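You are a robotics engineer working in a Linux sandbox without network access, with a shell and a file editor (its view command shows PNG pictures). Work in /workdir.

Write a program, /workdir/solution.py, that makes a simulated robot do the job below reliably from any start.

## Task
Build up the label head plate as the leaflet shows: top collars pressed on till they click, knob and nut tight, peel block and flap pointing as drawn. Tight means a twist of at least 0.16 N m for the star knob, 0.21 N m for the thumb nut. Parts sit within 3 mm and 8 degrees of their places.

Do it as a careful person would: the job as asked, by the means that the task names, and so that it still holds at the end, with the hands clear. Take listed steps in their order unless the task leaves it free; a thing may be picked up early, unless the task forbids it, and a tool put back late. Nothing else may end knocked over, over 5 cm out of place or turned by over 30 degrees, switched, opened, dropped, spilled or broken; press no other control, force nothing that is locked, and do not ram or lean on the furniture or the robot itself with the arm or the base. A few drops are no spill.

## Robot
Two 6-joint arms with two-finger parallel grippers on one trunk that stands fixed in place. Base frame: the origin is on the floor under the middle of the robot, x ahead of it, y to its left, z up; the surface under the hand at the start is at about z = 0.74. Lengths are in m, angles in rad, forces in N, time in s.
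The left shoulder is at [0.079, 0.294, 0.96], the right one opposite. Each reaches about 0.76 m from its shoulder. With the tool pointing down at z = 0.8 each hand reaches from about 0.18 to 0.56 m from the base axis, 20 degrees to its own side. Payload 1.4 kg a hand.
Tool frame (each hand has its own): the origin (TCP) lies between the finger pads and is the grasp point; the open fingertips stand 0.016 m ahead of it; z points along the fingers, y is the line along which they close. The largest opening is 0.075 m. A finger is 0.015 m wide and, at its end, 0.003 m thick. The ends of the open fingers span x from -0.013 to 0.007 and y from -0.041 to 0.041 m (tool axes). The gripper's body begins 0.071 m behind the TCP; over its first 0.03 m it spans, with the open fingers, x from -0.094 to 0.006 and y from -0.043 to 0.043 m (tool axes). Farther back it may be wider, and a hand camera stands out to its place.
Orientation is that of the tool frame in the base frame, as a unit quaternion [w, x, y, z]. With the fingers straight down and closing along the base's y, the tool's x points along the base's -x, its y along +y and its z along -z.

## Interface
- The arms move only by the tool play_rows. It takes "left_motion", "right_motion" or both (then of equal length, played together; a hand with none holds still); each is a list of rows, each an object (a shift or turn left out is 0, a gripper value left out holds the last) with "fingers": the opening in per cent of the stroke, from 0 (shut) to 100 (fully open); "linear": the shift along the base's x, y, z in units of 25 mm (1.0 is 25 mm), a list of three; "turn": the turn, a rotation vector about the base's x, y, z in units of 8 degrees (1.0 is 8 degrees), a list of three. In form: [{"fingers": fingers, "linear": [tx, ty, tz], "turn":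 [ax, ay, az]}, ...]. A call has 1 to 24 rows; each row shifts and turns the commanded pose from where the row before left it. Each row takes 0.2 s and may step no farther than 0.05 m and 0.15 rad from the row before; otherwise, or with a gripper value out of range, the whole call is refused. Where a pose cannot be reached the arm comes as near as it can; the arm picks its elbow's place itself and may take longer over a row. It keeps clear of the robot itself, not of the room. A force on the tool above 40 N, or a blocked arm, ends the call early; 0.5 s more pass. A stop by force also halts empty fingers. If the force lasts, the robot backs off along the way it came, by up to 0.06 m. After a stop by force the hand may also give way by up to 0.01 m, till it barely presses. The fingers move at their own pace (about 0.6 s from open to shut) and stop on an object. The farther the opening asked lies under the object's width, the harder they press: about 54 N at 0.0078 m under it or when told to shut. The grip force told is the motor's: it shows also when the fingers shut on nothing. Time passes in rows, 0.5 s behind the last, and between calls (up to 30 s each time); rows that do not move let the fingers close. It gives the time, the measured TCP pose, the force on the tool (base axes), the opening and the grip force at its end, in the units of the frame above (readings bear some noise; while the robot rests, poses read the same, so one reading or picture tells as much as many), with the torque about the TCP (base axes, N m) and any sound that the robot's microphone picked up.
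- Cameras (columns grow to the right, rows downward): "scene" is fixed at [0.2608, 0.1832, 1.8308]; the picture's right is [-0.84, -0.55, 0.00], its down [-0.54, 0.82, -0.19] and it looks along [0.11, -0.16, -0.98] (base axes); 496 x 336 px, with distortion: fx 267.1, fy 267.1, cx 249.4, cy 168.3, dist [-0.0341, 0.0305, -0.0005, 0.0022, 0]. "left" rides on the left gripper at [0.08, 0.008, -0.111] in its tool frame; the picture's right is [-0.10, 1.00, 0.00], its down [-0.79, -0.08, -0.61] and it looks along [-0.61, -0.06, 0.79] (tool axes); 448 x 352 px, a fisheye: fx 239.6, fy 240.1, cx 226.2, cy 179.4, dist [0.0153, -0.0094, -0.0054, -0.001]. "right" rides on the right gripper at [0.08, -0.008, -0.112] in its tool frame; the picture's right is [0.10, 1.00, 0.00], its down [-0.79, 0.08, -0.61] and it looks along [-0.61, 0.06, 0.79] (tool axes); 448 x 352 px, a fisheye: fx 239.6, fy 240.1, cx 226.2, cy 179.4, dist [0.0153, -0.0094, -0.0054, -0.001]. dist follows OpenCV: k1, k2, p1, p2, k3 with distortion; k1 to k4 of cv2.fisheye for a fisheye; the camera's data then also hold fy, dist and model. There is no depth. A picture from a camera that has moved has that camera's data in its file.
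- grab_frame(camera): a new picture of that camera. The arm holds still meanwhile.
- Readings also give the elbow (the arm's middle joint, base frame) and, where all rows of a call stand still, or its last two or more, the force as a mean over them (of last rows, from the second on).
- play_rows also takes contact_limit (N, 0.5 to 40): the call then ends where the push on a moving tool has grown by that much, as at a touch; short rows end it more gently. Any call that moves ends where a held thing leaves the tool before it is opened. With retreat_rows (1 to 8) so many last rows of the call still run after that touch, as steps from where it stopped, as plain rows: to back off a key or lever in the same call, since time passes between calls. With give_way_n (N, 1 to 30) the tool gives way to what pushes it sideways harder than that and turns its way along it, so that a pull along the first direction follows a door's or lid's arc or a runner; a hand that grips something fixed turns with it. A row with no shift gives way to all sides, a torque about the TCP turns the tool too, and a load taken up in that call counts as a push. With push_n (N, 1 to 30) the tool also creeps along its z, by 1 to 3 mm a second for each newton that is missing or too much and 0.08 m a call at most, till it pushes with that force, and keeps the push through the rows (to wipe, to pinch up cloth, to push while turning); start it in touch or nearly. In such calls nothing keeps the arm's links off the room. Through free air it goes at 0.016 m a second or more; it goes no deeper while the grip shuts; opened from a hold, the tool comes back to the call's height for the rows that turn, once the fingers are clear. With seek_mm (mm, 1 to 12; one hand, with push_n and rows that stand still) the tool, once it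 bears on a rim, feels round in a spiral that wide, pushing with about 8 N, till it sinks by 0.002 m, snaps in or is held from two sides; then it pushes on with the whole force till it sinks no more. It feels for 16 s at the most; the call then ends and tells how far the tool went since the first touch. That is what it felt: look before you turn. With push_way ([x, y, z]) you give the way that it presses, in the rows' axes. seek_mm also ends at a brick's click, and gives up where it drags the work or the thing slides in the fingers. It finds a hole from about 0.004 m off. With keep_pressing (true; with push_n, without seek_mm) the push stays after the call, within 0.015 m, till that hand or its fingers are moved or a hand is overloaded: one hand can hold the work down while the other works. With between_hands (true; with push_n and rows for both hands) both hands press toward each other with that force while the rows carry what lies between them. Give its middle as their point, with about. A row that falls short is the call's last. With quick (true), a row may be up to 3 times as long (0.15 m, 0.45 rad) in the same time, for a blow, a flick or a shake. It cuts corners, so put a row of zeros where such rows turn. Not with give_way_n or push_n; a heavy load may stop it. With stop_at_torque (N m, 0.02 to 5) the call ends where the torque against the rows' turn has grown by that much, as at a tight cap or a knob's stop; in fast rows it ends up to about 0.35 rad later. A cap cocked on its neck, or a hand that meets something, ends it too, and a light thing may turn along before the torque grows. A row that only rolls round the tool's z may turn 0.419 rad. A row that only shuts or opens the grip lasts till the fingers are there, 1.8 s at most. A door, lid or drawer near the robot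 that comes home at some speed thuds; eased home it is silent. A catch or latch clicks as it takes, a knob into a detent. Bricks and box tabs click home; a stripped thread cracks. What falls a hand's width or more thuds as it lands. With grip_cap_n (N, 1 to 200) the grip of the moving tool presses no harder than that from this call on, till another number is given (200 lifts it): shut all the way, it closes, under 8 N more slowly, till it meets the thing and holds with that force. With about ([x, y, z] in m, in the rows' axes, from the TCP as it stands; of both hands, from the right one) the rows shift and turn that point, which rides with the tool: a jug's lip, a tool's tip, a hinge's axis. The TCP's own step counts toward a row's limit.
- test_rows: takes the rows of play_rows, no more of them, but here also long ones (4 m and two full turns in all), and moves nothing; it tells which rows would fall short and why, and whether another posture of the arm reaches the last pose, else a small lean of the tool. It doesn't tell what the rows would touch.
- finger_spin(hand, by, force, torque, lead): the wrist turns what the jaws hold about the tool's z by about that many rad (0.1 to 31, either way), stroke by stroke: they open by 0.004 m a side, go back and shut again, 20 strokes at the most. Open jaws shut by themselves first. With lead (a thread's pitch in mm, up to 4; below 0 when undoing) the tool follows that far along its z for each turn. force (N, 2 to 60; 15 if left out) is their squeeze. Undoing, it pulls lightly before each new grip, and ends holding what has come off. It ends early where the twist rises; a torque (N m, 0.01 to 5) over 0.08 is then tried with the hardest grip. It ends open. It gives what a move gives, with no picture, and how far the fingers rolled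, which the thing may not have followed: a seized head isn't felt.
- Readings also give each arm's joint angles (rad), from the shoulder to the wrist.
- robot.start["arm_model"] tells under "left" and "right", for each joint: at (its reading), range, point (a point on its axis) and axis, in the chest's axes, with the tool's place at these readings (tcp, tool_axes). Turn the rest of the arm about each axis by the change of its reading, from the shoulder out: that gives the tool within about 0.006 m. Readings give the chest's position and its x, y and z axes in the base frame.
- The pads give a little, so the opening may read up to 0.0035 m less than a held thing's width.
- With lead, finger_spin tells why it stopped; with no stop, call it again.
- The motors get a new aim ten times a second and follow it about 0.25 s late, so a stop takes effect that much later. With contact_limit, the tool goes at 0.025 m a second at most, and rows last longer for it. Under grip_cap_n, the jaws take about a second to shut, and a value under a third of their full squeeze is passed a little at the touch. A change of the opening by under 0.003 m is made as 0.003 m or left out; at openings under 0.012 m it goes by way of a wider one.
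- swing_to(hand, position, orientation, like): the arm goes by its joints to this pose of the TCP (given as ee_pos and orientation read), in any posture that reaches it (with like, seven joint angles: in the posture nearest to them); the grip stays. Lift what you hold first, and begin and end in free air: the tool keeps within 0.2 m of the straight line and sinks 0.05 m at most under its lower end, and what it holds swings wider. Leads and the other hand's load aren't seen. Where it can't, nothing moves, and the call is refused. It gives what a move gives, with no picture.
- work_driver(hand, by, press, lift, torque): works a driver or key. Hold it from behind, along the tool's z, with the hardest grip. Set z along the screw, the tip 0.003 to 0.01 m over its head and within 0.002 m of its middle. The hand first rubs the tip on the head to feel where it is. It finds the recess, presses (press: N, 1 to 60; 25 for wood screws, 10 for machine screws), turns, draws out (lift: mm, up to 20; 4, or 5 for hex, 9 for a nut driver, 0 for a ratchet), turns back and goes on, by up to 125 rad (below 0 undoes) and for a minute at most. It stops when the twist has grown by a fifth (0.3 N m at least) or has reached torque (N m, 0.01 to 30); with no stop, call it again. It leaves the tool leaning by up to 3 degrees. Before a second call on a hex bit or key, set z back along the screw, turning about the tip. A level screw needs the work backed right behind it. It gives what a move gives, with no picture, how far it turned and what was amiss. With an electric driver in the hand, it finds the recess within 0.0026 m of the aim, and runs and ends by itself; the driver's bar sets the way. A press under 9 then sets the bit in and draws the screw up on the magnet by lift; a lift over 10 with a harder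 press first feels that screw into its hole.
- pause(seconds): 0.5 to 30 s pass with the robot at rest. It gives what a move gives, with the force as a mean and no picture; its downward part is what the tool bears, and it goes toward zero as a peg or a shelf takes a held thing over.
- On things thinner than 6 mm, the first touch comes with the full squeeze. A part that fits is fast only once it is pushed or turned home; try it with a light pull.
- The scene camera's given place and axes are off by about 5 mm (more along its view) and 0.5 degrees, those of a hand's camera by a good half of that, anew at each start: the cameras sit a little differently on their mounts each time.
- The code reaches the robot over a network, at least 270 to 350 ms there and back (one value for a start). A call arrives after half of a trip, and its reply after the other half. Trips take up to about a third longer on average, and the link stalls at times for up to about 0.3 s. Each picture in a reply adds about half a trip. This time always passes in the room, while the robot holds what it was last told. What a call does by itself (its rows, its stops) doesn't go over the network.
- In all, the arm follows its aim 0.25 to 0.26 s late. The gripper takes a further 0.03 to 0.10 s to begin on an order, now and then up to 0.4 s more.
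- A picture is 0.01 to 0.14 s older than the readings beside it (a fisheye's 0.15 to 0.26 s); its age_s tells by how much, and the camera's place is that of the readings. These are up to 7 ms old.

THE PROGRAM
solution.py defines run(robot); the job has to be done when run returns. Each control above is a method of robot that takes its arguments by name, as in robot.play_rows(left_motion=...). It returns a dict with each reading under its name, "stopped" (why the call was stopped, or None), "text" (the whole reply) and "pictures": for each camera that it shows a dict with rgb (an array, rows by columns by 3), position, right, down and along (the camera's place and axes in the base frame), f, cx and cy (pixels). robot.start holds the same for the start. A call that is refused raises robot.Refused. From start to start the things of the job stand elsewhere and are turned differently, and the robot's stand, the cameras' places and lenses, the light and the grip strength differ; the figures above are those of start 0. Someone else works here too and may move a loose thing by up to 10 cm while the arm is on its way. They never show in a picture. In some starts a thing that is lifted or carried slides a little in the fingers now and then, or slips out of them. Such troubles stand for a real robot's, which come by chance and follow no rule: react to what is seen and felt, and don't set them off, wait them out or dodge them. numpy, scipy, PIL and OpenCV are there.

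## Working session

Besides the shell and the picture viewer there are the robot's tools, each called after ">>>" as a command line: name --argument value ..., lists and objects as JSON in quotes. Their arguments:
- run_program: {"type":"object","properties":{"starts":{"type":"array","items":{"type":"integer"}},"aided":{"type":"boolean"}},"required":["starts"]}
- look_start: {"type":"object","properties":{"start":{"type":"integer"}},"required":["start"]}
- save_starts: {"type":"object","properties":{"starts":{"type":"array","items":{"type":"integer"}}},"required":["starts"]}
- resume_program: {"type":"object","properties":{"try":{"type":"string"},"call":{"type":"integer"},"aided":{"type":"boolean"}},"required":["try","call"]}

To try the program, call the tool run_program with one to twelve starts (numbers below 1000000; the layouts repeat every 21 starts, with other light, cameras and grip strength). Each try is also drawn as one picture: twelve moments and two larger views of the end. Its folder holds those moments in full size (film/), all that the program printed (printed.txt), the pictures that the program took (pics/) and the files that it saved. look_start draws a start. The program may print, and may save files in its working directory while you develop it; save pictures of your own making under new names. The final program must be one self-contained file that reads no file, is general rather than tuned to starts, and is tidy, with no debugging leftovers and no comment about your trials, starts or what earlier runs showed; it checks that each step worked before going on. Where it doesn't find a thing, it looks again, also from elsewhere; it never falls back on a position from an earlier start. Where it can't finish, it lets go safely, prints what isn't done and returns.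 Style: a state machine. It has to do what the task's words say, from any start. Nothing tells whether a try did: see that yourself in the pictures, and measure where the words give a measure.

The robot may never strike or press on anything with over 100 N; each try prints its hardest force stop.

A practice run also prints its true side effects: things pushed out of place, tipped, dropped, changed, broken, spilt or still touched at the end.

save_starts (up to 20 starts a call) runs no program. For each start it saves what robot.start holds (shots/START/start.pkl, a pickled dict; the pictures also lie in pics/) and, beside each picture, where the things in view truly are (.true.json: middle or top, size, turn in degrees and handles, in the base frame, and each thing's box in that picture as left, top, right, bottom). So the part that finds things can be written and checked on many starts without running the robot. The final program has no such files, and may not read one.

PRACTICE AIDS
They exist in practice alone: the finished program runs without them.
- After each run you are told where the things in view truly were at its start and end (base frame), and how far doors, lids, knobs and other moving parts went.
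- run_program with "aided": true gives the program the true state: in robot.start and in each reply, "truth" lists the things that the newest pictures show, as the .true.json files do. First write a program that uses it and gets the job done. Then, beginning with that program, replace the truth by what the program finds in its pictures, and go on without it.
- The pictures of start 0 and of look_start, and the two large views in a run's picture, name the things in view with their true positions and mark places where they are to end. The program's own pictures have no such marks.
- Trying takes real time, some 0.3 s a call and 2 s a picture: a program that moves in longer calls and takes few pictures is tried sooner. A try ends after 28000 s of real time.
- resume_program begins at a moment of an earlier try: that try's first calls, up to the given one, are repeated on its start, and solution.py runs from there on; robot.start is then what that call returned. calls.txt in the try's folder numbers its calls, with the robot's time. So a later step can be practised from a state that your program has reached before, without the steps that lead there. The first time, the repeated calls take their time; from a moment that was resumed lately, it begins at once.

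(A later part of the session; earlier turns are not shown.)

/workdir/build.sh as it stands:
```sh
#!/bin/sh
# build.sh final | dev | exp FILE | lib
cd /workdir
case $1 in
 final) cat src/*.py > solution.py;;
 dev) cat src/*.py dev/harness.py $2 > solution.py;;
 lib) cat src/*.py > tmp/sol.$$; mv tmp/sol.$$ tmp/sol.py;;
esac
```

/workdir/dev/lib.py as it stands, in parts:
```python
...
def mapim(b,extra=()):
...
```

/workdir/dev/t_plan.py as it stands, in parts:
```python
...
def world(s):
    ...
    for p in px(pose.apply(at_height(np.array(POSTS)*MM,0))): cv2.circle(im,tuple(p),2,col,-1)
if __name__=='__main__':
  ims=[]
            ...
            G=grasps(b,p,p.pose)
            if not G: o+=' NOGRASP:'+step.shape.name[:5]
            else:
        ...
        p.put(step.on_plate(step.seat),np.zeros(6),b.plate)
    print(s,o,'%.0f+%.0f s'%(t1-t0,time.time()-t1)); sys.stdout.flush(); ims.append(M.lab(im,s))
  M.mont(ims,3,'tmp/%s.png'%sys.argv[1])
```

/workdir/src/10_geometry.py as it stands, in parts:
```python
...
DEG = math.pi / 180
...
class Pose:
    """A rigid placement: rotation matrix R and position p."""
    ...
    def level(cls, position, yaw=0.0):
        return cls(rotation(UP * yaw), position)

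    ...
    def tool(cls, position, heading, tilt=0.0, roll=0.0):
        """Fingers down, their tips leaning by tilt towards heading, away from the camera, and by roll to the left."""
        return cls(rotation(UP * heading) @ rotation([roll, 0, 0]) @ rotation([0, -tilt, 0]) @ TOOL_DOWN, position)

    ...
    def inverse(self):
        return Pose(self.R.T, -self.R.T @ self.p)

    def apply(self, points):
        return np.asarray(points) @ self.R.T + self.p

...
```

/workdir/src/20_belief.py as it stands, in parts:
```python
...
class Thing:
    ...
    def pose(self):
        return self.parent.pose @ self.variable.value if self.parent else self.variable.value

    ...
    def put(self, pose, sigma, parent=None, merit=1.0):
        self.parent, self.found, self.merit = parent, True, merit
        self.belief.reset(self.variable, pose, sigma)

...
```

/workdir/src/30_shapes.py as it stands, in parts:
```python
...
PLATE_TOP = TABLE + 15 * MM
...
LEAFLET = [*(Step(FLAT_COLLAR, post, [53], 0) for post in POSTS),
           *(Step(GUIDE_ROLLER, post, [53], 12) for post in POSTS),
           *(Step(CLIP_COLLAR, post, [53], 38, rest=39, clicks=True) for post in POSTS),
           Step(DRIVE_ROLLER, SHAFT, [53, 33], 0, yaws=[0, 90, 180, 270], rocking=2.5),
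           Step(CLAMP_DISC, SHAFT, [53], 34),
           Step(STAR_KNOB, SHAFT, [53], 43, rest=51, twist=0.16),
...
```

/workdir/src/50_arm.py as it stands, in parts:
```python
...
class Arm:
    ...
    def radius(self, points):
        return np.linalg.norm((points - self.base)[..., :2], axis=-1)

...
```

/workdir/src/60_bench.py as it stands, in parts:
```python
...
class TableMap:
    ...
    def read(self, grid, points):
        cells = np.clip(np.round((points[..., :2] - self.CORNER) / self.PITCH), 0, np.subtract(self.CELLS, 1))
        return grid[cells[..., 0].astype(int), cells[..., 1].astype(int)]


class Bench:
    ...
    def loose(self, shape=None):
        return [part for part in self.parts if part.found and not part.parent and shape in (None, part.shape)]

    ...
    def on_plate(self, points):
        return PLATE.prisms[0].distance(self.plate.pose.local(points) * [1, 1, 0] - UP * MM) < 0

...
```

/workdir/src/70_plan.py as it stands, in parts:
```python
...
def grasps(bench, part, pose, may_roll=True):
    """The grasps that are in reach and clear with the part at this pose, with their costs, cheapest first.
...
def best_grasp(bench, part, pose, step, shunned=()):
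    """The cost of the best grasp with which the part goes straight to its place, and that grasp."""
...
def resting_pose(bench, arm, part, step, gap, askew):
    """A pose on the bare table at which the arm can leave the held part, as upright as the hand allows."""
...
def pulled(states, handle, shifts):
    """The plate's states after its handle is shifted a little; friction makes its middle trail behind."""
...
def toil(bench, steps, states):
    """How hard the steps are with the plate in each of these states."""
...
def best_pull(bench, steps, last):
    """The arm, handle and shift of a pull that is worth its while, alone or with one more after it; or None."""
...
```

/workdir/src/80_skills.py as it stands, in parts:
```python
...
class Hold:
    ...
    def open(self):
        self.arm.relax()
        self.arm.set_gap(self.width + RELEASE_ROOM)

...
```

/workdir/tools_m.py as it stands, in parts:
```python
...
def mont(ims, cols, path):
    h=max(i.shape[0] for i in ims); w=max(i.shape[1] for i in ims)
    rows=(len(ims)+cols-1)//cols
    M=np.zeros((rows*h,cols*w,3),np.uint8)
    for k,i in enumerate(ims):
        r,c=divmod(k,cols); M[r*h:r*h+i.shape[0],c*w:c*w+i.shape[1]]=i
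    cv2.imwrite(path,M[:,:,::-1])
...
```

```bash
cd /workdir && cat src/90_job.py; cat dev/harness.py; cat dev/e_all.py
```

```text
# ----------------------------------------------------------------------------------------------
# The job as a state machine: each state has a method of its name that returns the next state
# ----------------------------------------------------------------------------------------------

State = enum.Enum("State", "FIND_PLATE CALIBRATE SURVEY ARRANGE CHOOSE SEARCH PICK LIFT CARRY SET_DOWN INSERT SEAT "
                           "PRESS ENGAGE REGRIP TURN TIGHTEN RELEASE VERIFY LOST GIVE_UP FINISH")

VISITS_PER_STEP = {State.FIND_PLATE: 40, State.ARRANGE: 30, State.CHOOSE: 24, State.SEARCH: 10, State.PICK: 20,
                   State.LIFT: 20, State.CARRY: 20, State.SET_DOWN: 10, State.INSERT: 40, State.SEAT: 20,
                   State.PRESS: 8, State.ENGAGE: 8, State.REGRIP: 45, State.TURN: 45, State.TIGHTEN: 30}
SEARCH_TURNS = [-25, 0, 25]
# Attempts with one hold: how far aside they aim (mm), how wide they circle (mm), how hard they push (N).
FEELS = [(0, 1.2, 0), (0, 1.8, 1.5), (1.6, 1.8, 1.5), (1.8, 2.0, 1.5), (2.0, 2.2, 2), (2.5, 2.4, 2), (2.5, 3, 3)]
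MOST_PULLS = 10
LEAST_RISE = 15 * MM
SWEEP = [(30, 0.48), (55, 0.5), (45, 0.3), (0, 0.27), (5, 0.48), (-25, 0.48), (-45, 0.33)]
PLATE_VIEWS = [(0.32, 0, 0), (0.27, 55, 0), (0.27, -55, 0), (0.25, 0, 20), (0.26, 0, -10)]


class Job:
    def __init__(self, robot):
        self.robot = robot
        self.bench = Bench(robot)
        self.steps = list(LEAFLET)
        self.visits = collections.Counter()
        self.surveyed = self.plate_trusted = False
        self.pulls = 0
        self.arranged_at = None
        self.last_seen = None
        self.grasp = self.hold = None
        self.shunned = []
        self.thread_height = 0.0

    @property
    def step(self):
        return self.steps[0]

    def run(self, state=State.FIND_PLATE):
        while state is not State.FINISH:
            self.visits[state] += 1
            if state is not State.GIVE_UP and self.visits[state] > VISITS_PER_STEP.get(state, 12):
                state = State.GIVE_UP
            try:
                state = getattr(self, state.name.lower())()
            except self.robot.Refused as refusal:
                print("refused:", refusal)
                state = State.FINISH if state is State.GIVE_UP else State.GIVE_UP
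        self.finish()

    def sweep(self):
        """Pictures of the table from place to place, with the points that they aim at."""
        for arm in self.bench.arms:
            for angle, radius in SWEEP:
                point = arm.base + radius * direction(arm.inward * angle * DEG) + UP * TABLE
                view = self.bench.look_at(arm, point)
                if view:
                    yield view, point

    def find_plate(self):
        bench, plate = self.bench, self.bench.plate
        arms = sorted(bench.arms, key=lambda arm: arm.radius(plate.pose.p)) if plate.found else []
        views = itertools.chain((bench.look_at(arm, plate.pose.p) for arm in ([self.hold.arm] if self.hold else arms)),
                                (view for view, _ in self.sweep()))
        if not any(view and view.seen[plate] for view in views):
            return State.FIND_PLATE if self.visits[State.FIND_PLATE] < 2 else State.GIVE_UP
        if self.hold:
            self.plate_trusted = True
            return State.CARRY
        return State.ARRANGE if self.surveyed else State.CALIBRATE

    def calibrate(self):
        """Looks at the plate from many sides, which tells how each arm's readings are off."""
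        bench = self.bench
        for arm in sorted(bench.arms, key=lambda arm: arm.parked):
            views = [bench.look_at(arm, bench.plate.pose.p, distance, roll * DEG, tilt * DEG)
                     for distance, roll, tilt in PLATE_VIEWS]
            for view in views:
                if view and view.seen[bench.plate]:
                    bench.map.add(view)
        return State.CHOOSE if self.surveyed else State.SURVEY

    def survey(self):
        for view, point in self.sweep():
            self.bench.take_stock(view, point, 0.2)
        self.surveyed = True
        return State.ARRANGE

    def arrange(self):
        """Slides the plate to where the hands reach all of its posts."""
        pull = self.pulls < MOST_PULLS and best_pull(self.bench, self.steps, self.pulls >= MOST_PULLS - 2)
        if pull:
            self.pulls += 1
            drag_plate(self.bench, *pull)
            return State.FIND_PLATE
        moved, self.pulls, self.arranged_at = self.pulls, 0, self.bench.plate.pose
        return State.CALIBRATE if moved else State.CHOOSE

    def choose(self):
        """Picks the part and the grasp for the next step; failing that, one for moving the part nearer."""
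        bench, parts = self.bench, self.bench.loose(self.step.shape)
        if np.abs(bench.plate.pose.apply(PLATE.corners) - self.arranged_at.apply(PLATE.corners)).max() > 25 * MM:
            return State.ARRANGE
        options = [(200 + cost + distrust(grasp, self.shunned), grasp)
                   for part in parts for cost, grasp in grasps(bench, part, part.pose)]
        options += [best_grasp(bench, part, part.pose, self.step, self.shunned)
                    for part in parts if part.pose.lean < TIPPED]
        options = [(cost + 300 * (bench.stands(grasp.part) and not bench.on_plate(grasp.origin.p)), grasp)
                   for cost, grasp in options if grasp]
        self.grasp = min(options, key=lambda option: option[0], default=(0, None))[1]
        return State.PICK if self.grasp else State.SEARCH

    def search(self):
        """Looks for the next step's part where it was last seen, then all over the table. A single picture
        does not tell which way up a part lies, so at first it only counts where that makes no difference."""
        bench, shape, searches = self.bench, self.step.shape, self.visits[State.SEARCH]
        turn = SEARCH_TURNS[searches % len(SEARCH_TURNS)]
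        for part in bench.loose(shape):
            part.found = bool(grasps(bench, part, part.pose))
        known = len(bench.loose(shape))
        if self.last_seen is not None and bench.recover(self.step, self.last_seen, turn):
            return State.CHOOSE
        leads = []
        for view, point in self.sweep():
            leads += bench.strays([view], shape, point, 0.2)[:1]
            if leads and leads[-1][0] > CLEAR_RATING:
                bench.recover(self.step, leads.pop()[1].p, turn)
            if len(bench.loose(shape)) <= known and (shape.reversible or searches > 1):
                bench.take_stock(view, point, 0.2)
            if len(bench.loose(shape)) > known:
                return State.CHOOSE
        if not any(bench.recover(self.step, pose.p, turn) for _, pose in sorted(leads, key=lambda lead: -lead[0])[:5]):
            bench.blanks.clear()
        return State.CHOOSE

    def pick(self):
        bench, grasp, arm, expected = self.bench, self.grasp, self.grasp.arm, self.grasp.origin
        self.last_seen = expected.apply(grasp.grip.point)
        bench.use(arm)
        arm.travel(grasp.tool.raised(APPROACH), grasp.opening)
        if bench.stands(grasp.part):
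            bench.take_stock(bench.observe(arm), self.last_seen, 0.13)
            found = [part for part in bench.loose(self.step.shape) if np.linalg.norm(part.pose.p - expected.p) < 12 * MM
                     and (not part.shape.oblong or abs(wrap(part.pose.yaw - expected.yaw)) < 15 * DEG)]
            if not found:
                bench.blanks.append(expected.apply(self.step.shape.middle))
                return State.CHOOSE
            grasp.part = found[0]
        else:
            bench.observe(arm, grasp.part)
        hold = Hold(bench, grasp, self.step)
        if self.approach() and hold.close():
            self.hold, bench.blanks = hold, []
            return State.SEAT if hold.adopt_post() else State.LIFT
        self.shunned.append(grasp.heading)
        bench.blanks.append(grasp.part.pose.apply(grasp.part.shape.middle))
        grasp.part.found = False
        arm.set_gap(grasp.opening)
        arm.slide(arm.pose.raised(APPROACH), 0.015)
        return State.SEARCH

    def approach(self):
        """Lowers the open fingers round the part; tells whether it was where it should be."""
        grasp, arm, misses = self.grasp, self.grasp.arm, 0
        for above in (22 * MM, 0.0):
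            arm.slide(grasp.tool.raised(above), 0.012)
            misses += self.bench.observe(arm, grasp.part).seen[grasp.part] is False
        if misses == 2 and self.bench.stands(grasp.part) and len(self.shunned) < 2:
            return False
        if np.linalg.norm(arm.pose.p - grasp.tool.p) > 2 * MM:
            arm.slide(grasp.tool)
        return True

    def lift(self):
        """Raises the part. If the hand hardly rises, it has caught something else too, and lets go again."""
        hold, arm, start = self.hold, self.hold.arm, self.hold.arm.pose
        arm.slide(start.raised(APPROACH), 0.015)
        if not hold.firm:
            return State.LOST
        if arm.pose.p[2] < start.p[2] + LEAST_RISE:
            arm.slide(start, 0.008, heed=0.0)
            hold.open()
            self.shunned.append(self.grasp.heading)
            return State.LOST
        self.bench.observe(arm, hold.part)
        return State.SET_DOWN if hold.askew else State.CARRY

    def carry(self):
        hold, arm, step = self.hold, self.hold.arm, self.step
        _, yaw = best_placing(self.bench, arm, hold.part, hold.part.variable.value, step)
        if yaw is None:
            return State.SET_DOWN
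        hold.yaw = yaw
        if step.twist:
            hold.yaw += min(hold.free_turn(1), 50 * DEG)
        arm.travel(hold.tool(hover_height(step)))
        if not hold.firm:
            return State.LOST
        trusted, self.plate_trusted = self.plate_trusted, False
        return State.INSERT if hold.look() or trusted else State.FIND_PLATE

    def set_down(self):
        """Leaves the part on the table, upright or nearer to it, where it can be taken in a better way."""
        hold, arm, part = self.hold, self.hold.arm, self.hold.part
        pose = resting_pose(self.bench, arm, part, self.step, arm.gap, hold.askew) or self.grasp.origin
        arm.travel(hold.tool_for(pose).raised(APPROACH))
        if not hold.firm:
            return State.LOST
        self.bench.observe(arm, part)
        arm.slide(hold.tool_for(pose).raised(-3 * MM), 0.008, heed=0.0)
        if not hold.firm:
            return State.LOST
        hold.open()
        part.put(Pose.level([*part.pose.p[:2], pose.p[2]], part.pose.yaw), spread(3, 0.4, 0.1, 3))
        part.found, self.hold, self.last_seen = not hold.askew, None, pose.p
        if hold.askew:
            arm.slide(withdrawn(arm.target), 0.006, heed=0.0)
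        arm.slide(arm.target.raised(APPROACH), 0.015)
        return State.CHOOSE if part.found else State.SEARCH

    def insert(self):
        """Threads the part onto each post that it meets; each new attempt feels about on another side."""
        hold, step = self.hold, self.step
        if hold.attempts == len(FEELS):
            return State.SET_DOWN
        offset, radius, push = FEELS[hold.attempts]
        aside = direction(2.4 * self.visits[State.INSERT]) * offset * MM
        hold.attempts += 1
        for ceiling, top in zip([math.inf, *step.entries], step.entries):
            if hold.height < top - ENTERED:
                continue
            if ceiling > top + 15 * MM:
                hold.hover(top, aside)
            if not hold.firm:
                return State.LOST
            hold.wriggle(top + 3 * MM, top - 8 * MM, radius * MM, 5.0 if step.clicks else push, aside)
            if hold.height > top - ENTERED and step.rest < top - ENTERED:
                hold.touches(top - 0.5 * MM)
                return State.INSERT if hold.firm else State.LOST
        return State.SEAT

    def seat(self):
        """Slides the part down its post."""
        hold, step = self.hold, self.step
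        if hold.height > step.rest + 3 * MM:
            hold.arm.slide(hold.tool(step.rest - 4 * MM), 0.004, heed=0.0)
        for push in (4.0, 9.0):
            if hold.height > step.rest + 2.5 * MM:
                hold.wriggle(step.rest, step.rest - 4 * MM, 1.5 * MM, push)
                hold.look()
        if not hold.firm:
            return State.LOST
        if hold.height > step.rest + 4 * MM:
            hold.arm.slide(hold.tool(hover_height(step)), 0.008)
            return State.INSERT if hold.look() else State.FIND_PLATE
        return State.ENGAGE if step.twist else State.PRESS if step.clicks else State.RELEASE

    def press(self):
        """Presses a collar on. One that neither clicks nor holds is pressed again, then taken in another way."""
        hold = self.hold
        pressed = hold.press()
        if hold.clicked:
            return State.RELEASE
        if not hold.firm:
            return State.LOST
        if pressed and self.visits[State.PRESS] % 2:
            hold.look()
            return State.PRESS
        if pressed and hold.resists_pull():
            return State.RELEASE
        hold.arm.slide(hold.tool(hover_height(self.step)), 0.008)
        self.shunned.append(self.grasp.heading)
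        return State.SET_DOWN

    def engage(self):
        """Starts the thread, and tries it with a light pull before the fingers let go."""
        hold, step = self.hold, self.step
        height = hold.height if hold.height < step.rest - 3 * MM else step.rest
        went = hold.screw(height - 4 * MM, hold.free_turn(-1))
        if hold.resists_pull():
            self.thread_height = max(step.seat, height - went / math.tau * THREAD_PITCH)
            return State.REGRIP
        if not hold.firm:
            return State.LOST
        hold.arm.slide(hold.tool(hover_height(step)), 0.008)
        return State.CARRY

    def regrip(self):
        """Lets go, stands the hand upright, turns it back, and takes the threaded part again."""
        bench, hold, arm, height = self.bench, self.hold, self.hold.arm, self.thread_height
        hold.open()
        axis = bench.plate.pose @ self.step.on_plate(height, hold.yaw)
        point = axis.apply(hold.grip.point)
        hold.part.put(grip_at(point, arm.azimuth(point)).inverse() @ axis, np.zeros(6), arm)
        first, last = swing_of(arm, arm.target), hold.free_turn(1)
        way = line(arm.target, hold.tool(height, first))
        way += eased(lambda share: hold.tool(height, first + (last - first) * share))
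        if arm.follow(way + way[-1:] * 3, heed=0.3):
            hold.yaw += last
        else:
            arm.travel(hold.tool(height + APPROACH))
            arm.slide(hold.tool(height), 0.008)
        bench.observe(arm, bench.plate)
        if np.linalg.norm(hold.tool(height).p - arm.pose.p) > 2.5 * MM:
            arm.slide(hold.tool(height), heed=0.3)
        arm.set_gap(0.0)
        return State.TURN if hold.firm else State.LOST

    def turn(self):
        hold = self.hold
        room = hold.free_turn(-1)
        went = hold.screw(self.thread_height, room)
        self.thread_height = max(self.step.seat, self.thread_height - went / math.tau * THREAD_PITCH)
        return State.TIGHTEN if went < room - 10 * DEG or abs(hold.arm.moment[2]) > SEATED_TWIST else State.REGRIP

    def tighten(self):
        """Ends the turning once the part is near its seat and takes well over the twist that is asked.
        Such a twist higher up may be friction in the wrist, or else the part is lower than reckoned."""
        twist = self.hold.tighten()
        if twist > self.step.twist + 0.15:
            if self.thread_height < self.step.seat + 2.5 * MM:
                return State.RELEASE
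            self.thread_height -= 0.5 * MM
        return State.TURN if twist < SEATED_TWIST and self.hold.free_turn(-1) > 45 * DEG else State.REGRIP

    def release(self):
        hold, step = self.hold, self.step
        hold.open()
        hold.part.put(step.on_plate(step.seat, hold.yaw), np.zeros(6), self.bench.plate)
        self.hold = None
        hold.arm.slide(hold.arm.pose.raised(hover_height(step) - step.seat + 15 * MM), 0.015)
        return State.VERIFY

    def verify(self):
        """Looks whether the part sits at its place, if need be from several sides."""
        bench, step, arm, part = self.bench, self.step, self.grasp.arm, self.grasp.part
        place = bench.plate.pose.apply(step.place + UP * step.seat)
        from_aside = (bench.look_at(arm, place, 0.22, roll * DEG, 15 * DEG) for roll in (45, -45, 0))
        views = itertools.chain([bench.observe(arm, bench.plate)], from_aside)
        if any(view and bench.sits(view, part, step) for view in views):
            self.steps.pop(0)
            self.visits.clear()
            self.shunned, self.last_seen = [], None
            return State.CHOOSE if self.steps else State.FINISH
        part.found, part.parent, self.last_seen = False, None, place
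        return State.SEARCH

    def lost(self):
        """The part has left the fingers."""
        arm, part, width = self.hold.arm, self.hold.part, self.hold.width
        self.last_seen = arm.pose.p
        part.found, part.parent, self.hold = False, None, None
        arm.travel(arm.pose.raised(max(0.0, TRAVEL_HEIGHT - arm.pose.p[2])), width + RELEASE_ROOM)
        return State.SEARCH

    def give_up(self):
        """Leaves a held part on its thread, or else on the table."""
        hold = self.hold
        if hold and hold.firm and not (hold.height < self.step.entries[0] - MM and self.visits[State.SEAT]):
            self.set_down()
        elif hold:
            hold.open()
        return State.FINISH

    def finish(self):
        for arm in self.bench.arms:
            arm.park()
        if self.steps:
            print("not done:", ", ".join(step.shape.name for step in self.steps))


def run(robot):
    Job(robot).run()


# ---- dev harness
import pickle, io, time, traceback, zlib, base64
np.set_printoptions(precision=1, suppress=True, linewidth=170)
Thing.merit = 1.0; Grasp.roll = 0.0
FITS = []; SNAPS = {}; LINES = []
U = np.array([1e3, 1e3, 1e3, 57.3, 57.3, 57.3])
SHN = {'label head plate': PLATE, 'wipe-down flap': FLAP, **{s.name: s for s in GRIPS}}
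class Rec:
    def __init__(s, robot):
        s.r = robot; s.log = [('start', {}, robot.start)]; s.start = robot.start; s.Refused = robot.Refused; s.truth = robot.start.get('truth'); s.t = 0; s.base = 0
    def __getattr__(s, n):
        f = getattr(s.r, n)
        def g(**k):
            r = f(**k); s.log.append((n, k, r)); s.t = r.get('t', s.t)
            if n == 'grab_frame': s.truth = r.get('truth')
            if r.get('stopped') and 'stop_at_torque' not in k: say('  STOPPED', r['stopped'][:150])
            for key in r:
                if 'out of reach' in key: say('  STOPPED short', str(r[key])[:110])
            if r.get('heard'): say('  heard', r['heard'])
            return r
        return g
    def save(s):
        pickle.dump(s.log, open('log.pkl', 'wb')); pickle.dump(FITS, open('fits.pkl', 'wb')); pickle.dump(SNAPS, open('snaps.pkl', 'wb'))
        open('trace.txt', 'w').write('\n'.join(LINES) + '\n')
REC = None
def say(*a):
    LINES.append('%4d %4.0f ' % (REC.base + len(REC.log) - 1, REC.t) + ' '.join(str(x) for x in a))
def true_pose(t):
    sh = SHN[t['name']]; y = t['yaw'] * DEG; c = np.array(t['centre'], float)
    c[2] = PLATE_TOP if sh is PLATE else c[2] - sh.height / 2
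    return Pose.level(c - direction(y) * {FLAP: .0193, PEEL_BLOCK: .0353}.get(sh, 0), y)
def err(th):
    c = [(true_pose(t), t) for t in (REC.truth or []) if SHN.get(t['name']) is th.shape]
    if not c: return ''
    p, t = min(c, key=lambda x: np.linalg.norm(x[0].p - th.pose.p))
    return 'err%s yaw%.1f lean%.0f/%s' % ((th.pose.p - p.p) * 1e3, wrap(th.pose.yaw - p.yaw, th.shape.period or 1e-9) / DEG, th.pose.lean / DEG, t.get('tilt'))
_fit = Fit.__init__; LASTFIT = {}
def _fit2(self, view, shape, *a, **k):
    _fit(self, view, shape, *a, **k); LASTFIT.setdefault(shape, []).append(self)
Fit.__init__ = _fit2
def keep(f):
    if f.count >= 12 and hasattr(f, 'edges'): FITS.append((REC.base + len(REC.log) - 1, f.shape.name, f.view.project(f.pose.apply(f.points)), f.edges, f.strong, f.quality))
def fs(sh):
    F = LASTFIT.get(sh, [])[:2]
    for f in F[-1:]: keep(f)
    return '/'.join('n%d%s q%.2f s%.1f' % (f.count, '(%d)' % f.expected if f.expected > f.count + 3 else '', f.quality, f.surprise) + (' c%.1f' % f.colour_miss if sh is not PLATE and f.count >= 12 else '') for f in F)
def wrapm(cls, name, after):
    f = getattr(cls, name)
    def g(self, *a, **k):
        r = f(self, *a, **k); after(self, r, *a, **k); return r
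    setattr(cls, name, g)
def _obs(b, v, arm, *things):
    say('  see', arm.side[0], ' | '.join('%s %s %s %s' % (t.shape.name[:5], str(s)[0], fs(t.shape), err(t)) for t, s in v.seen.items())); LASTFIT.clear()
wrapm(Bench, 'observe', _obs); FUSED = [0]
wrapm(Fit, 'fuse_into', lambda f, r, th: FUSED.__setitem__(0, th.variable.value.p[2]))
def _stock(b, r, v, c, rad):
    say('  stock', ' '.join(p.shape.name[:2] + p.shape.name[-2:] for p in b.loose()))
    if REC.truth:
        for p in b.loose():
            c = [np.linalg.norm((true_pose(t).p - p.pose.p)[:2]) for t in REC.truth if SHN.get(t['name']) is p.shape]
            if c and .03 < min(c) and np.linalg.norm((p.pose.p - v.camera.p)[:2]) < .2: say('    odd', p.shape.name, p.pose.p * 1e3, err(p))
    LASTFIT.clear()
wrapm(Bench, 'take_stock', _stock)
def _sits(b, r, v, part, step):
    f = LASTFIT[part.shape][-1]; LASTFIT[part.shape] = [f]
    say('  sits', r, fs(part.shape), 'share %.2f' % f.share, 'z%.1f' % (FUSED[0] * 1e3 - step.seat * 1e3), err(part)); LASTFIT.clear()
wrapm(Bench, 'sits', _sits)
def _strays(b, r, views, shape, c, rad, *a):
    LASTFIT.clear(); say('  strays', len(views), ' '.join('%.2f%s l%.0f' % (q, p.apply(shape.middle) * 1e3, p.lean / DEG) for q, p in r[:2]))
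wrapm(Bench, 'strays', _strays)
def rel(h):
    q = h.bench.plate.pose.inverse() @ h.part.pose
    return 'at%s lean%.1f yaw%.1f gap%.1f' % ((q.p - h.step.place) * 1e3, q.lean / DEG, wrap(q.yaw - h.yaw) / DEG, h.arm.gap * 1e3)
def frc(h):
    r = [x[2] for x in REC.log if x[0] != 'grab_frame'][-1]; return 'F%s M%.2f' % (np.array(r[h.arm.side + '_ft_force']), h.arm.moment[2])
for n in 'hover wriggle press screw resists_pull tighten touches'.split():
    wrapm(Hold, n, lambda h, r, *a, n=n, **k: say(' ', n, '' if r is None else round(float(r), 2), rel(h), frc(h)))
wrapm(Hold, 'close', lambda h, r: say('  close', r, 'gap%.1f' % (h.arm.gap * 1e3), h.part.variable.value.apply(h.grip.point) * 1e3 if r else ''))
_drag = drag_plate
def drag_plate(b, arm, h, sh):
    p = b.plate.pose; _drag(b, arm, h, sh); say('  drag', arm.side, h * 1e3, sh * 1e3, p.p * 1e3, round(p.yaw / DEG), '->', b.plate.pose.p * 1e3, round(b.plate.pose.yaw / DEG))
SHARED = [PLATE, *GRIPS, *GRIPS.values(), *LEAFLET, *State]
class Pk(pickle.Pickler):
    def persistent_id(s, o):
        if o is REC: return 'robot'
        if type(o).__name__ in ('Shape', 'Grip', 'Step', 'State'): return next((i for i, x in enumerate(SHARED) if x is o), None)
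    def reducer_override(s, o):
        if isinstance(o, type) and globals().get(o.__name__) is o: return eval, ('__import__("builtins")._G["%s"]' % o.__name__,)
        if type(o).__name__ == 'TableMap': return type(o), (), {'bare': o.bare}
        return NotImplemented
class Un(pickle.Unpickler):
    def persistent_load(s, i): return REC if i == 'robot' else SHARED[i]
import builtins; builtins._G = globals()
def snap(job, state):
    f = io.BytesIO(); Pk(f).dump((job, state)); return zlib.compress(f.getvalue())
def unsnap(b): return Un(io.BytesIO(zlib.decompress(b))).load()
DEPTH = [0]
def wrap_state(st):
    name = st.name.lower(); f = getattr(Job, name)
    def g(job):
        if st.name not in ('TURN', 'REGRIP') or job.visits[st] % 4 == 1:
            try: SNAPS[(REC.base + len(REC.log) - 1, st.name)] = snap(job, st)
            except Exception as e: say('snap failed', repr(e))
        x = ''
        if st is State.PICK: x = '%s tilt%.0f roll%.0f swing%.0f %s' % (job.grasp.arm.side, job.grasp.tilt / DEG, job.grasp.roll / DEG, swing_of(job.grasp.arm, job.grasp.tool) / DEG, job.grasp.part.pose.p * 1e3)
        say(st.name, job.step.shape.name if job.steps else '', job.visits[st], x); t = time.process_time()
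        if st.name in ('GIVE_UP',) or (st.name == 'LOST' and not globals().get('ORDER')): print(LINES[-1])
        r = f(job)
        if time.process_time() - t > 8: say('  cpu %.0f' % (time.process_time() - t))
        if job.steps and len(job.steps) <= STOP_AT: return State.FINISH
        return r
    setattr(Job, name, g)
for st in State: wrap_state(st)
STOP_AT = 0; RESUME = None
def main(r):
    if RESUME:
        r.base, b = RESUME; job, st = unsnap(base64.b64decode(b)); job.visits[st] -= 1; job.run(st)
    else: Job(r).run()
def run(robot):
    global REC
    REC = Rec(robot); t = time.time()
    try: main(REC)
    except Exception: say(traceback.format_exc()); print('CRASH', LINES[-1][-200:])
    finally: REC.save(); print('calls', len(REC.log), 'pics', sum(x[0] == 'grab_frame' for x in REC.log), 't', REC.t, 'real %.0f' % (time.time() - t))
STOP_AT = 0
```

```bash
cd /workdir && cat dev/lib.py; ls shots | tr '\n' ' '; ls runs | tail -20
```

```text
import sys, os, pickle, glob, time, subprocess
sys.path[:0]=['/workdir']
import tools_m as M
exec(subprocess.check_output('cat /workdir/src/*.py'+('' if os.environ.get('BARE') else ' /workdir/dev/harness.py'),shell=True).decode())
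np.set_printoptions(precision=2, suppress=True, linewidth=170)
class Fake:
    Refused=type('Refused',(Exception,),{})
    def __init__(s,start): s.start=start
SH={'label head plate':PLATE,'wipe-down flap':FLAP,**{s.name:s for s in GRIPS}}
def tpose(t):
    sh=SH[t['name']]; y=t['yaw']*DEG; c=np.array(t['centre'],float); c[2]=PLATE_TOP if sh is PLATE else t['foot_top_z'][0]
    c-=direction(y)*{FLAP:.0193,PEEL_BLOCK:.0353}.get(sh,0)
    return Pose.level(c,y)
def setview(arm,rep):
    pic=rep['pictures'][arm.side]; arm._take_reading(camera_pose(pic)@arm.nominal_mount.inverse()); return View(arm,pic)
def overlay(rgb,items,z=3,box=None):
    im=M.up(M.gam(rgb,0.7),z).copy()
    for px,ed,st in items:
        for p,e,s in zip(px,ed,st):
            cv2.circle(im,tuple(((p+.5)*z*16-8).astype(int)),24,(255,0,0),-1,shift=4)
            if s: cv2.circle(im,tuple(((e+.5)*z*16-8).astype(int)),18,(0,255,0),-1,shift=4)
    if box is not None: x,y,w=[int(v*z) for v in box]; im=np.pad(im,((w,w),(w,w),(0,0)))[y:y+2*w,x:x+2*w]
    return im
def fitpx(f): return f.view.project(f.pose.apply(f.points)),f.edges,f.strong
def snaps(run): return pickle.load(open(M.rundir(run)+'/snaps.pkl','rb'))
def jobat(run,state=None,call=None,k=0):
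    global REC
    REC=Rec(Fake(M.load(0))); S=snaps(run)
    key=[x for x in S if state in (None,x[1]) and call in (None,x[0])][k]
    return unsnap(S[key])[0]
def mapim(b,extra=()):
    m=b.map; im=np.zeros(TableMap.CELLS+(3,),np.uint8); im[m.bare]=(0,90,0)
    im=cv2.resize(np.ascontiguousarray(im[::-1,::-1][:,30:310]),None,fx=2,fy=2,interpolation=cv2.INTER_NEAREST)
    px=lambda P:np.int32(np.c_[(.7-P[:,1])*400,(.85-P[:,0])*400])
    for pose,col in [(b.plate.pose,(255,0,0)),*extra]:
        cv2.polylines(im,[px(pose.apply(PLATE.prisms[0].top))],True,col,1)
        for p in px(pose.apply(at_height(np.array(POSTS)*MM,0))): cv2.circle(im,tuple(p),2,col,-1)
    for p in b.loose(): cv2.circle(im,tuple(px(p.pose.p[None])[0]),3,(255,255,255),-1)
    return im
0 1 10 11 12 13 14 15 16 17 18 19 2 3 4 5 6 7 8 9 # Notes (dev only)
036_start34
036_start35
036_start75
037_start10
037_start2
037_start5
037_start9
038_start10
038_start2
038_start3
038_start5
039_start21
039_start22
039_start25
039_start29
039_start36
039_start37
039_start38
039_start40
040_start21
```

>>> save_starts --starts '[20]'

```text
shots/20: start.pkl, pics/000_scene.true.json, pics/000_right.true.json, pics/000_left.true.json
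```

```bash
cd /workdir && cat > dev/t_plan2.py <<'E'
import os; os.environ["BARE"]="1"
src=open('dev/t_plan.py').read().split("if __name__")[0]; exec(src)
rng=np.random.default_rng(int(sys.argv[1]))
for s in map(int,sys.argv[2:]):
    b=world(s); t0=time.time()
    sh=[-0.02 if int(sys.argv[1])==0 else 0.015,0,0]
    for a in b.arms: a.stand.value=Pose.level(np.array(sh)+np.r_[0,rng.normal()*.008,0])
    st=lambda: np.array([[*b.plate.pose.p[:2],b.plate.pose.yaw]])
    o='%.1f'%toil(b,LEAFLET,st())[0]
    for k in range(6):
        pl=best_pull(b,LEAFLET,False)
        if not pl: break
        a,h,shf=pl; x=st()
        for _ in range(20): x=pulled(x,h[:2],shf[None,:2]/20)
        b.plate.put(Pose.level([*x[0,:2],PLATE_TOP],x[0,2]),np.zeros(6)); o+=' %s%.2f>%.1f'%(a.side[0],np.linalg.norm(shf),toil(b,LEAFLET,x)[0])
    t1=time.time(); o+=' |'
    for step in LEAFLET:
        c=[(*best_grasp(b,p,p.pose,step),p) for p in b.loose(step.shape)]; cost,g,p=min(c,key=lambda x:x[0])
        if g: o+=' %s%d'%(g.arm.side[0],round(g.tilt/DEG))
        else:
            G=sorted([x for p in b.loose(step.shape) for x in grasps(b,p,p.pose)],key=lambda x:x[0])
            if not G: o+=' NOGRASP:'+step.shape.name[:5]+'(%.2f)'%min(a.radius(p.pose.p) for a in b.arms)
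            else:
                g=G[0][1]; p=g.part; p.put(g.tool.inverse()@p.pose,np.zeros(6),g.arm); rp=resting_pose(b,g.arm,p,step,g.grip.width,g.roll!=0); o+=' relay'+('' if rp else 'FAIL')+':'+step.shape.name[:5]
        p.put(step.on_plate(step.seat),np.zeros(6),b.plate)
    print(s,o,'%.0f+%.0f s'%(t1-t0,time.time()-t1)); sys.stdout.flush()
E
export OMP_NUM_THREADS=1 OPENBLAS_NUM_THREADS=1; (timeout 560 python dev/t_plan2.py 0 20 $(seq 0 19) > tmp/p0.txt 2>&1 &) ; timeout 560 python dev/t_plan2.py 1 20 $(seq 0 19) > tmp/p1.txt 2>&1; sleep 5; cat tmp/p0.txt tmp/p1.txt
```

```text
20 13.3 | r22 r22 r33 r22 r33 r38 r38 l38 relay:clip- r0 r0 r0 r0 r22 r28 0+6 s
0 88.4 l0.18>3.2 | l0 l0 l0 l0 l0 l16 l8 l16 l22 r8 r0 r0 relay:peel  r33 r38 1+2 s
1 125.5 l0.21>1.5 | l0 l0 l0 l0 l0 l0 l0 l0 l8 r0 r0 r0 r0 r8 r16 0+2 s
2 21.1 r0.03>16.2 r0.18>2.8 | l0 l0 l16 l8 l8 l16 l22 l22 l22 r0 r0 r0 r0 r22 r28 1+3 s
3 18.7 r0.18>11.1 l0.06>4.4 | l0 l0 l16 l8 l16 l28 l22 l28 l38 r0 r0 r0 r0 r0 r0 0+2 s
4 10.5 r0.06>7.9 | r16 r16 r28 r16 r22 r33 r22 r33 relay:clip- r0 r0 r0 r0 r16 r0 0+4 s
5 84.8 r0.18>1.1 | l0 l0 l0 l0 l0 l8 l8 l16 l22 r0 r0 r0 r0 r22 r22 0+2 s
6 95.7 l0.18>7.9 r0.03>5.2 | l0 l0 l8 l16 l16 l22 l28 l28 l33 r0 r0 r0 r0 r33 r38 2+2 s
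7 29.2 r0.15>22.1 r0.36>4.4 | l0 l0 l22 l8 l16 l22 l28 l28 l28 r0 r0 r0 r0 r16 r0 1+3 s
8 143.8 r0.24>31.4 l0.09>13.7 | l8 l8 l0 l8 l16 l16 l28 l28 l33 r8 r8 r8 r8 r16 r33 1+3 s
9 208.1 l0.27>26.1 l0.18>12.2 l0.06>3.4 | l0 l0 l0 l16 l16 l16 l28 l28 l33 r0 r0 r0 r0 r28 r0 1+2 s
10 30.5 r0.09>14.7 r0.12>2.5 | l0 l0 l16 l0 l8 l16 l16 l16 l28 r0 r0 r0 r0 r8 r0 1+3 s
11 24.4 r0.09>21.2 r0.27>5.4 | l0 l0 l16 l16 l16 l22 l28 l28 l33 r0 r0 r8 r0 r33 r33 1+2 s
12 14.9 r0.06>6.1 | l0 r8 r8 l0 l16 l16 l8 l16 l28 r0 r0 r0 r0 r0 r0 0+4 s
13 271.0 r0.30>22.8 l0.12>13.0 l0.12>2.8 | l0 l0 l8 l0 l8 l16 l16 l22 l28 r0 r0 r16 relay:peel  r33 r22 1+2 s
14 25.5 r0.09>9.7 r0.18>4.2 | r8 l0 r22 r16 l8 l28 l16 l8 l28 r0 r0 r0 r0 r16 r22 1+7 s
15 18.4 r0.09>42.7 r0.21>3.8 | l0 l8 r16 l0 l16 l28 l8 l22 l38 r0 r0 r0 r0 r8 r0 0+3 s
16 31.7 r0.09>24.7 r0.18>4.8 l0.03>2.6 | l0 l0 l16 l0 l0 l16 l16 l22 l22 r0 r0 r0 r0 r8 r0 1+3 s
17 51.4 r0.06>24.3 r0.12>7.7 | l0 l16 l16 l0 l16 l16 l16 l16 l22 r0 r0 r8 r0 r28 r28 1+4 s
18 25.9 r0.12>19.0 r0.21>3.0 | l0 l0 l16 l0 l0 l22 l16 l16 l22 r0 r0 r0 r0 r22 r33 1+3 s
19 17.3 r0.09>10.3 | r16 r28 r38 r16 r28 r38 r16 r28 r38 r0 r0 r8 r0 r38 relay:flap 0+4 s
20 8.6 | r16 r16 r28 r16 r28 r38 r28 l33 relay:clip- r0 r0 r0 r0 r16 r0 0+6 s
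0 42.7 l0.15>1.3 | l0 l0 l0 l0 l0 l8 l0 l8 l16 r0 r0 r0 r0 r22 r33 1+2 s
1 72.8 r0.18>0.0 | l0 l0 l0 l0 l0 l0 l0 l0 l0 r0 r0 r0 r0 r0 r8 0+2 s
2 12.0 r0.15>1.9 | l0 l0 l16 l0 l0 l16 l16 l16 l16 r0 r0 r0 r0 r16 r16 1+3 s
3 9.6 l0.09>3.8 | l0 l0 l8 l0 l8 l22 l16 l22 l33 r0 r0 r0 r0 r0 r0 0+3 s
4 7.0 r0.06>4.1 | r8 r8 r22 r8 r16 r28 r16 r28 r38 r0 r0 r0 r0 r8 r0 0+3 s
5 40.9 l0.18>0.1 | l0 l0 l0 l0 l0 l0 l0 l8 l16 r0 r0 r0 r0 r16 r0 0+2 s
6 56.5 l0.18>2.2 | l0 l0 l0 l0 l8 l16 l22 l22 l28 r0 r0 r0 r0 r28 r28 1+2 s
7 27.2 r0.15>15.4 r0.36>1.8 | l0 l0 l16 l0 l0 l16 l22 l22 l22 r0 r0 r0 r0 r8 r0 1+3 s
8 107.1 l0.21>14.0 l0.03>7.4 | l16 l22 l0 l16 l22 l0 l22 l22 l22 r0 r0 r0 r0 r8 r8 1+5 s
9 154.5 r0.27>13.8 l0.15>1.2 | l0 l0 l0 l0 l8 l8 l22 l22 l22 r0 r0 r0 r0 r22 r0 1+2 s
10 28.3 r0.06>2.5 | l0 r8 l16 l0 l16 l16 l0 l16 l22 r0 r0 r0 r0 r8 r0 0+4 s
11 18.6 r0.09>19.4 r0.27>2.0 | l0 l0 l8 l0 l8 l8 l22 l22 l28 r0 r0 r0 r0 r22 r0 1+2 s
12 10.3 r0.06>1.7 | l0 r0 l16 l0 l16 r16 l0 l16 l22 r0 r0 r0 r0 r0 r0 0+5 s
13 214.7 r0.30>17.8 r0.09>2.6 | l0 l0 l0 l0 l0 l8 l8 l16 l22 r0 r0 r8 r0 r28 r8 1+2 s
14 22.4 r0.15>4.1 | r0 r16 r28 r8 r16 r33 r8 r22 r38 r0 r0 r0 r0 r16 r0 1+3 s
15 9.3 r0.06>9.4 r0.12>1.9 | l0 l0 r8 l0 l8 l22 l0 l16 l28 r0 r0 r0 r0 r0 r0 0+3 s
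16 17.6 r0.18>6.2 l0.06>1.1 | l0 l0 l8 l0 l0 l8 l8 l16 l16 r0 r0 r0 r0 r0 r0 1+3 s
17 27.3 r0.03>31.7 r0.18>2.0 | l0 l0 l8 l0 l8 l8 l0 l8 l16 r0 r0 r0 r0 r22 r8 1+3 s
18 13.0 r0.12>14.5 r0.18>1.5 | l0 l0 l16 l0 l0 l16 l8 l8 l16 r0 r0 r0 r0 r16 r22 1+3 s
19 14.0 r0.09>6.1 | r8 r22 r33 r8 r22 r33 r8 r22 r33 r0 r0 r0 r0 r28 relay:flap 0+3 s
```

```bash
cd /workdir && ./build.sh dev dev/e_all.py && python dev/t_plan.py x 2>/dev/null; cat > tmp/q.py <<'E'
import os; os.environ["BARE"]="1"
exec(open('dev/t_plan.py').read().split("if __name__")[0])
ims=[]
for s in (20,4,19):
    b=world(s); im=mapim(b); ims.append(M.lab(im,s))
    print(s,[[round(float(a.radius(b.plate.pose.apply(st.place))),3) for a in b.arms] for st in LEAFLET[6:]])
M.mont(ims,3,'tmp/a.png')
E
python tmp/q.py
```

```text
20 [[0.512, 0.698], [0.487, 0.605], [0.416, 0.644], [0.303, 0.59], [0.303, 0.59], [0.303, 0.59], [0.417, 0.558], [0.366, 0.53], [0.305, 0.501]]
4 [[0.463, 0.668], [0.436, 0.572], [0.367, 0.624], [0.254, 0.583], [0.254, 0.583], [0.254, 0.583], [0.365, 0.534], [0.314, 0.513], [0.253, 0.494]]
19 [[0.437, 0.655], [0.4, 0.559], [0.342, 0.625], [0.228, 0.603], [0.228, 0.603], [0.228, 0.603], [0.327, 0.533], [0.274, 0.522], [0.21, 0.516]]
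```

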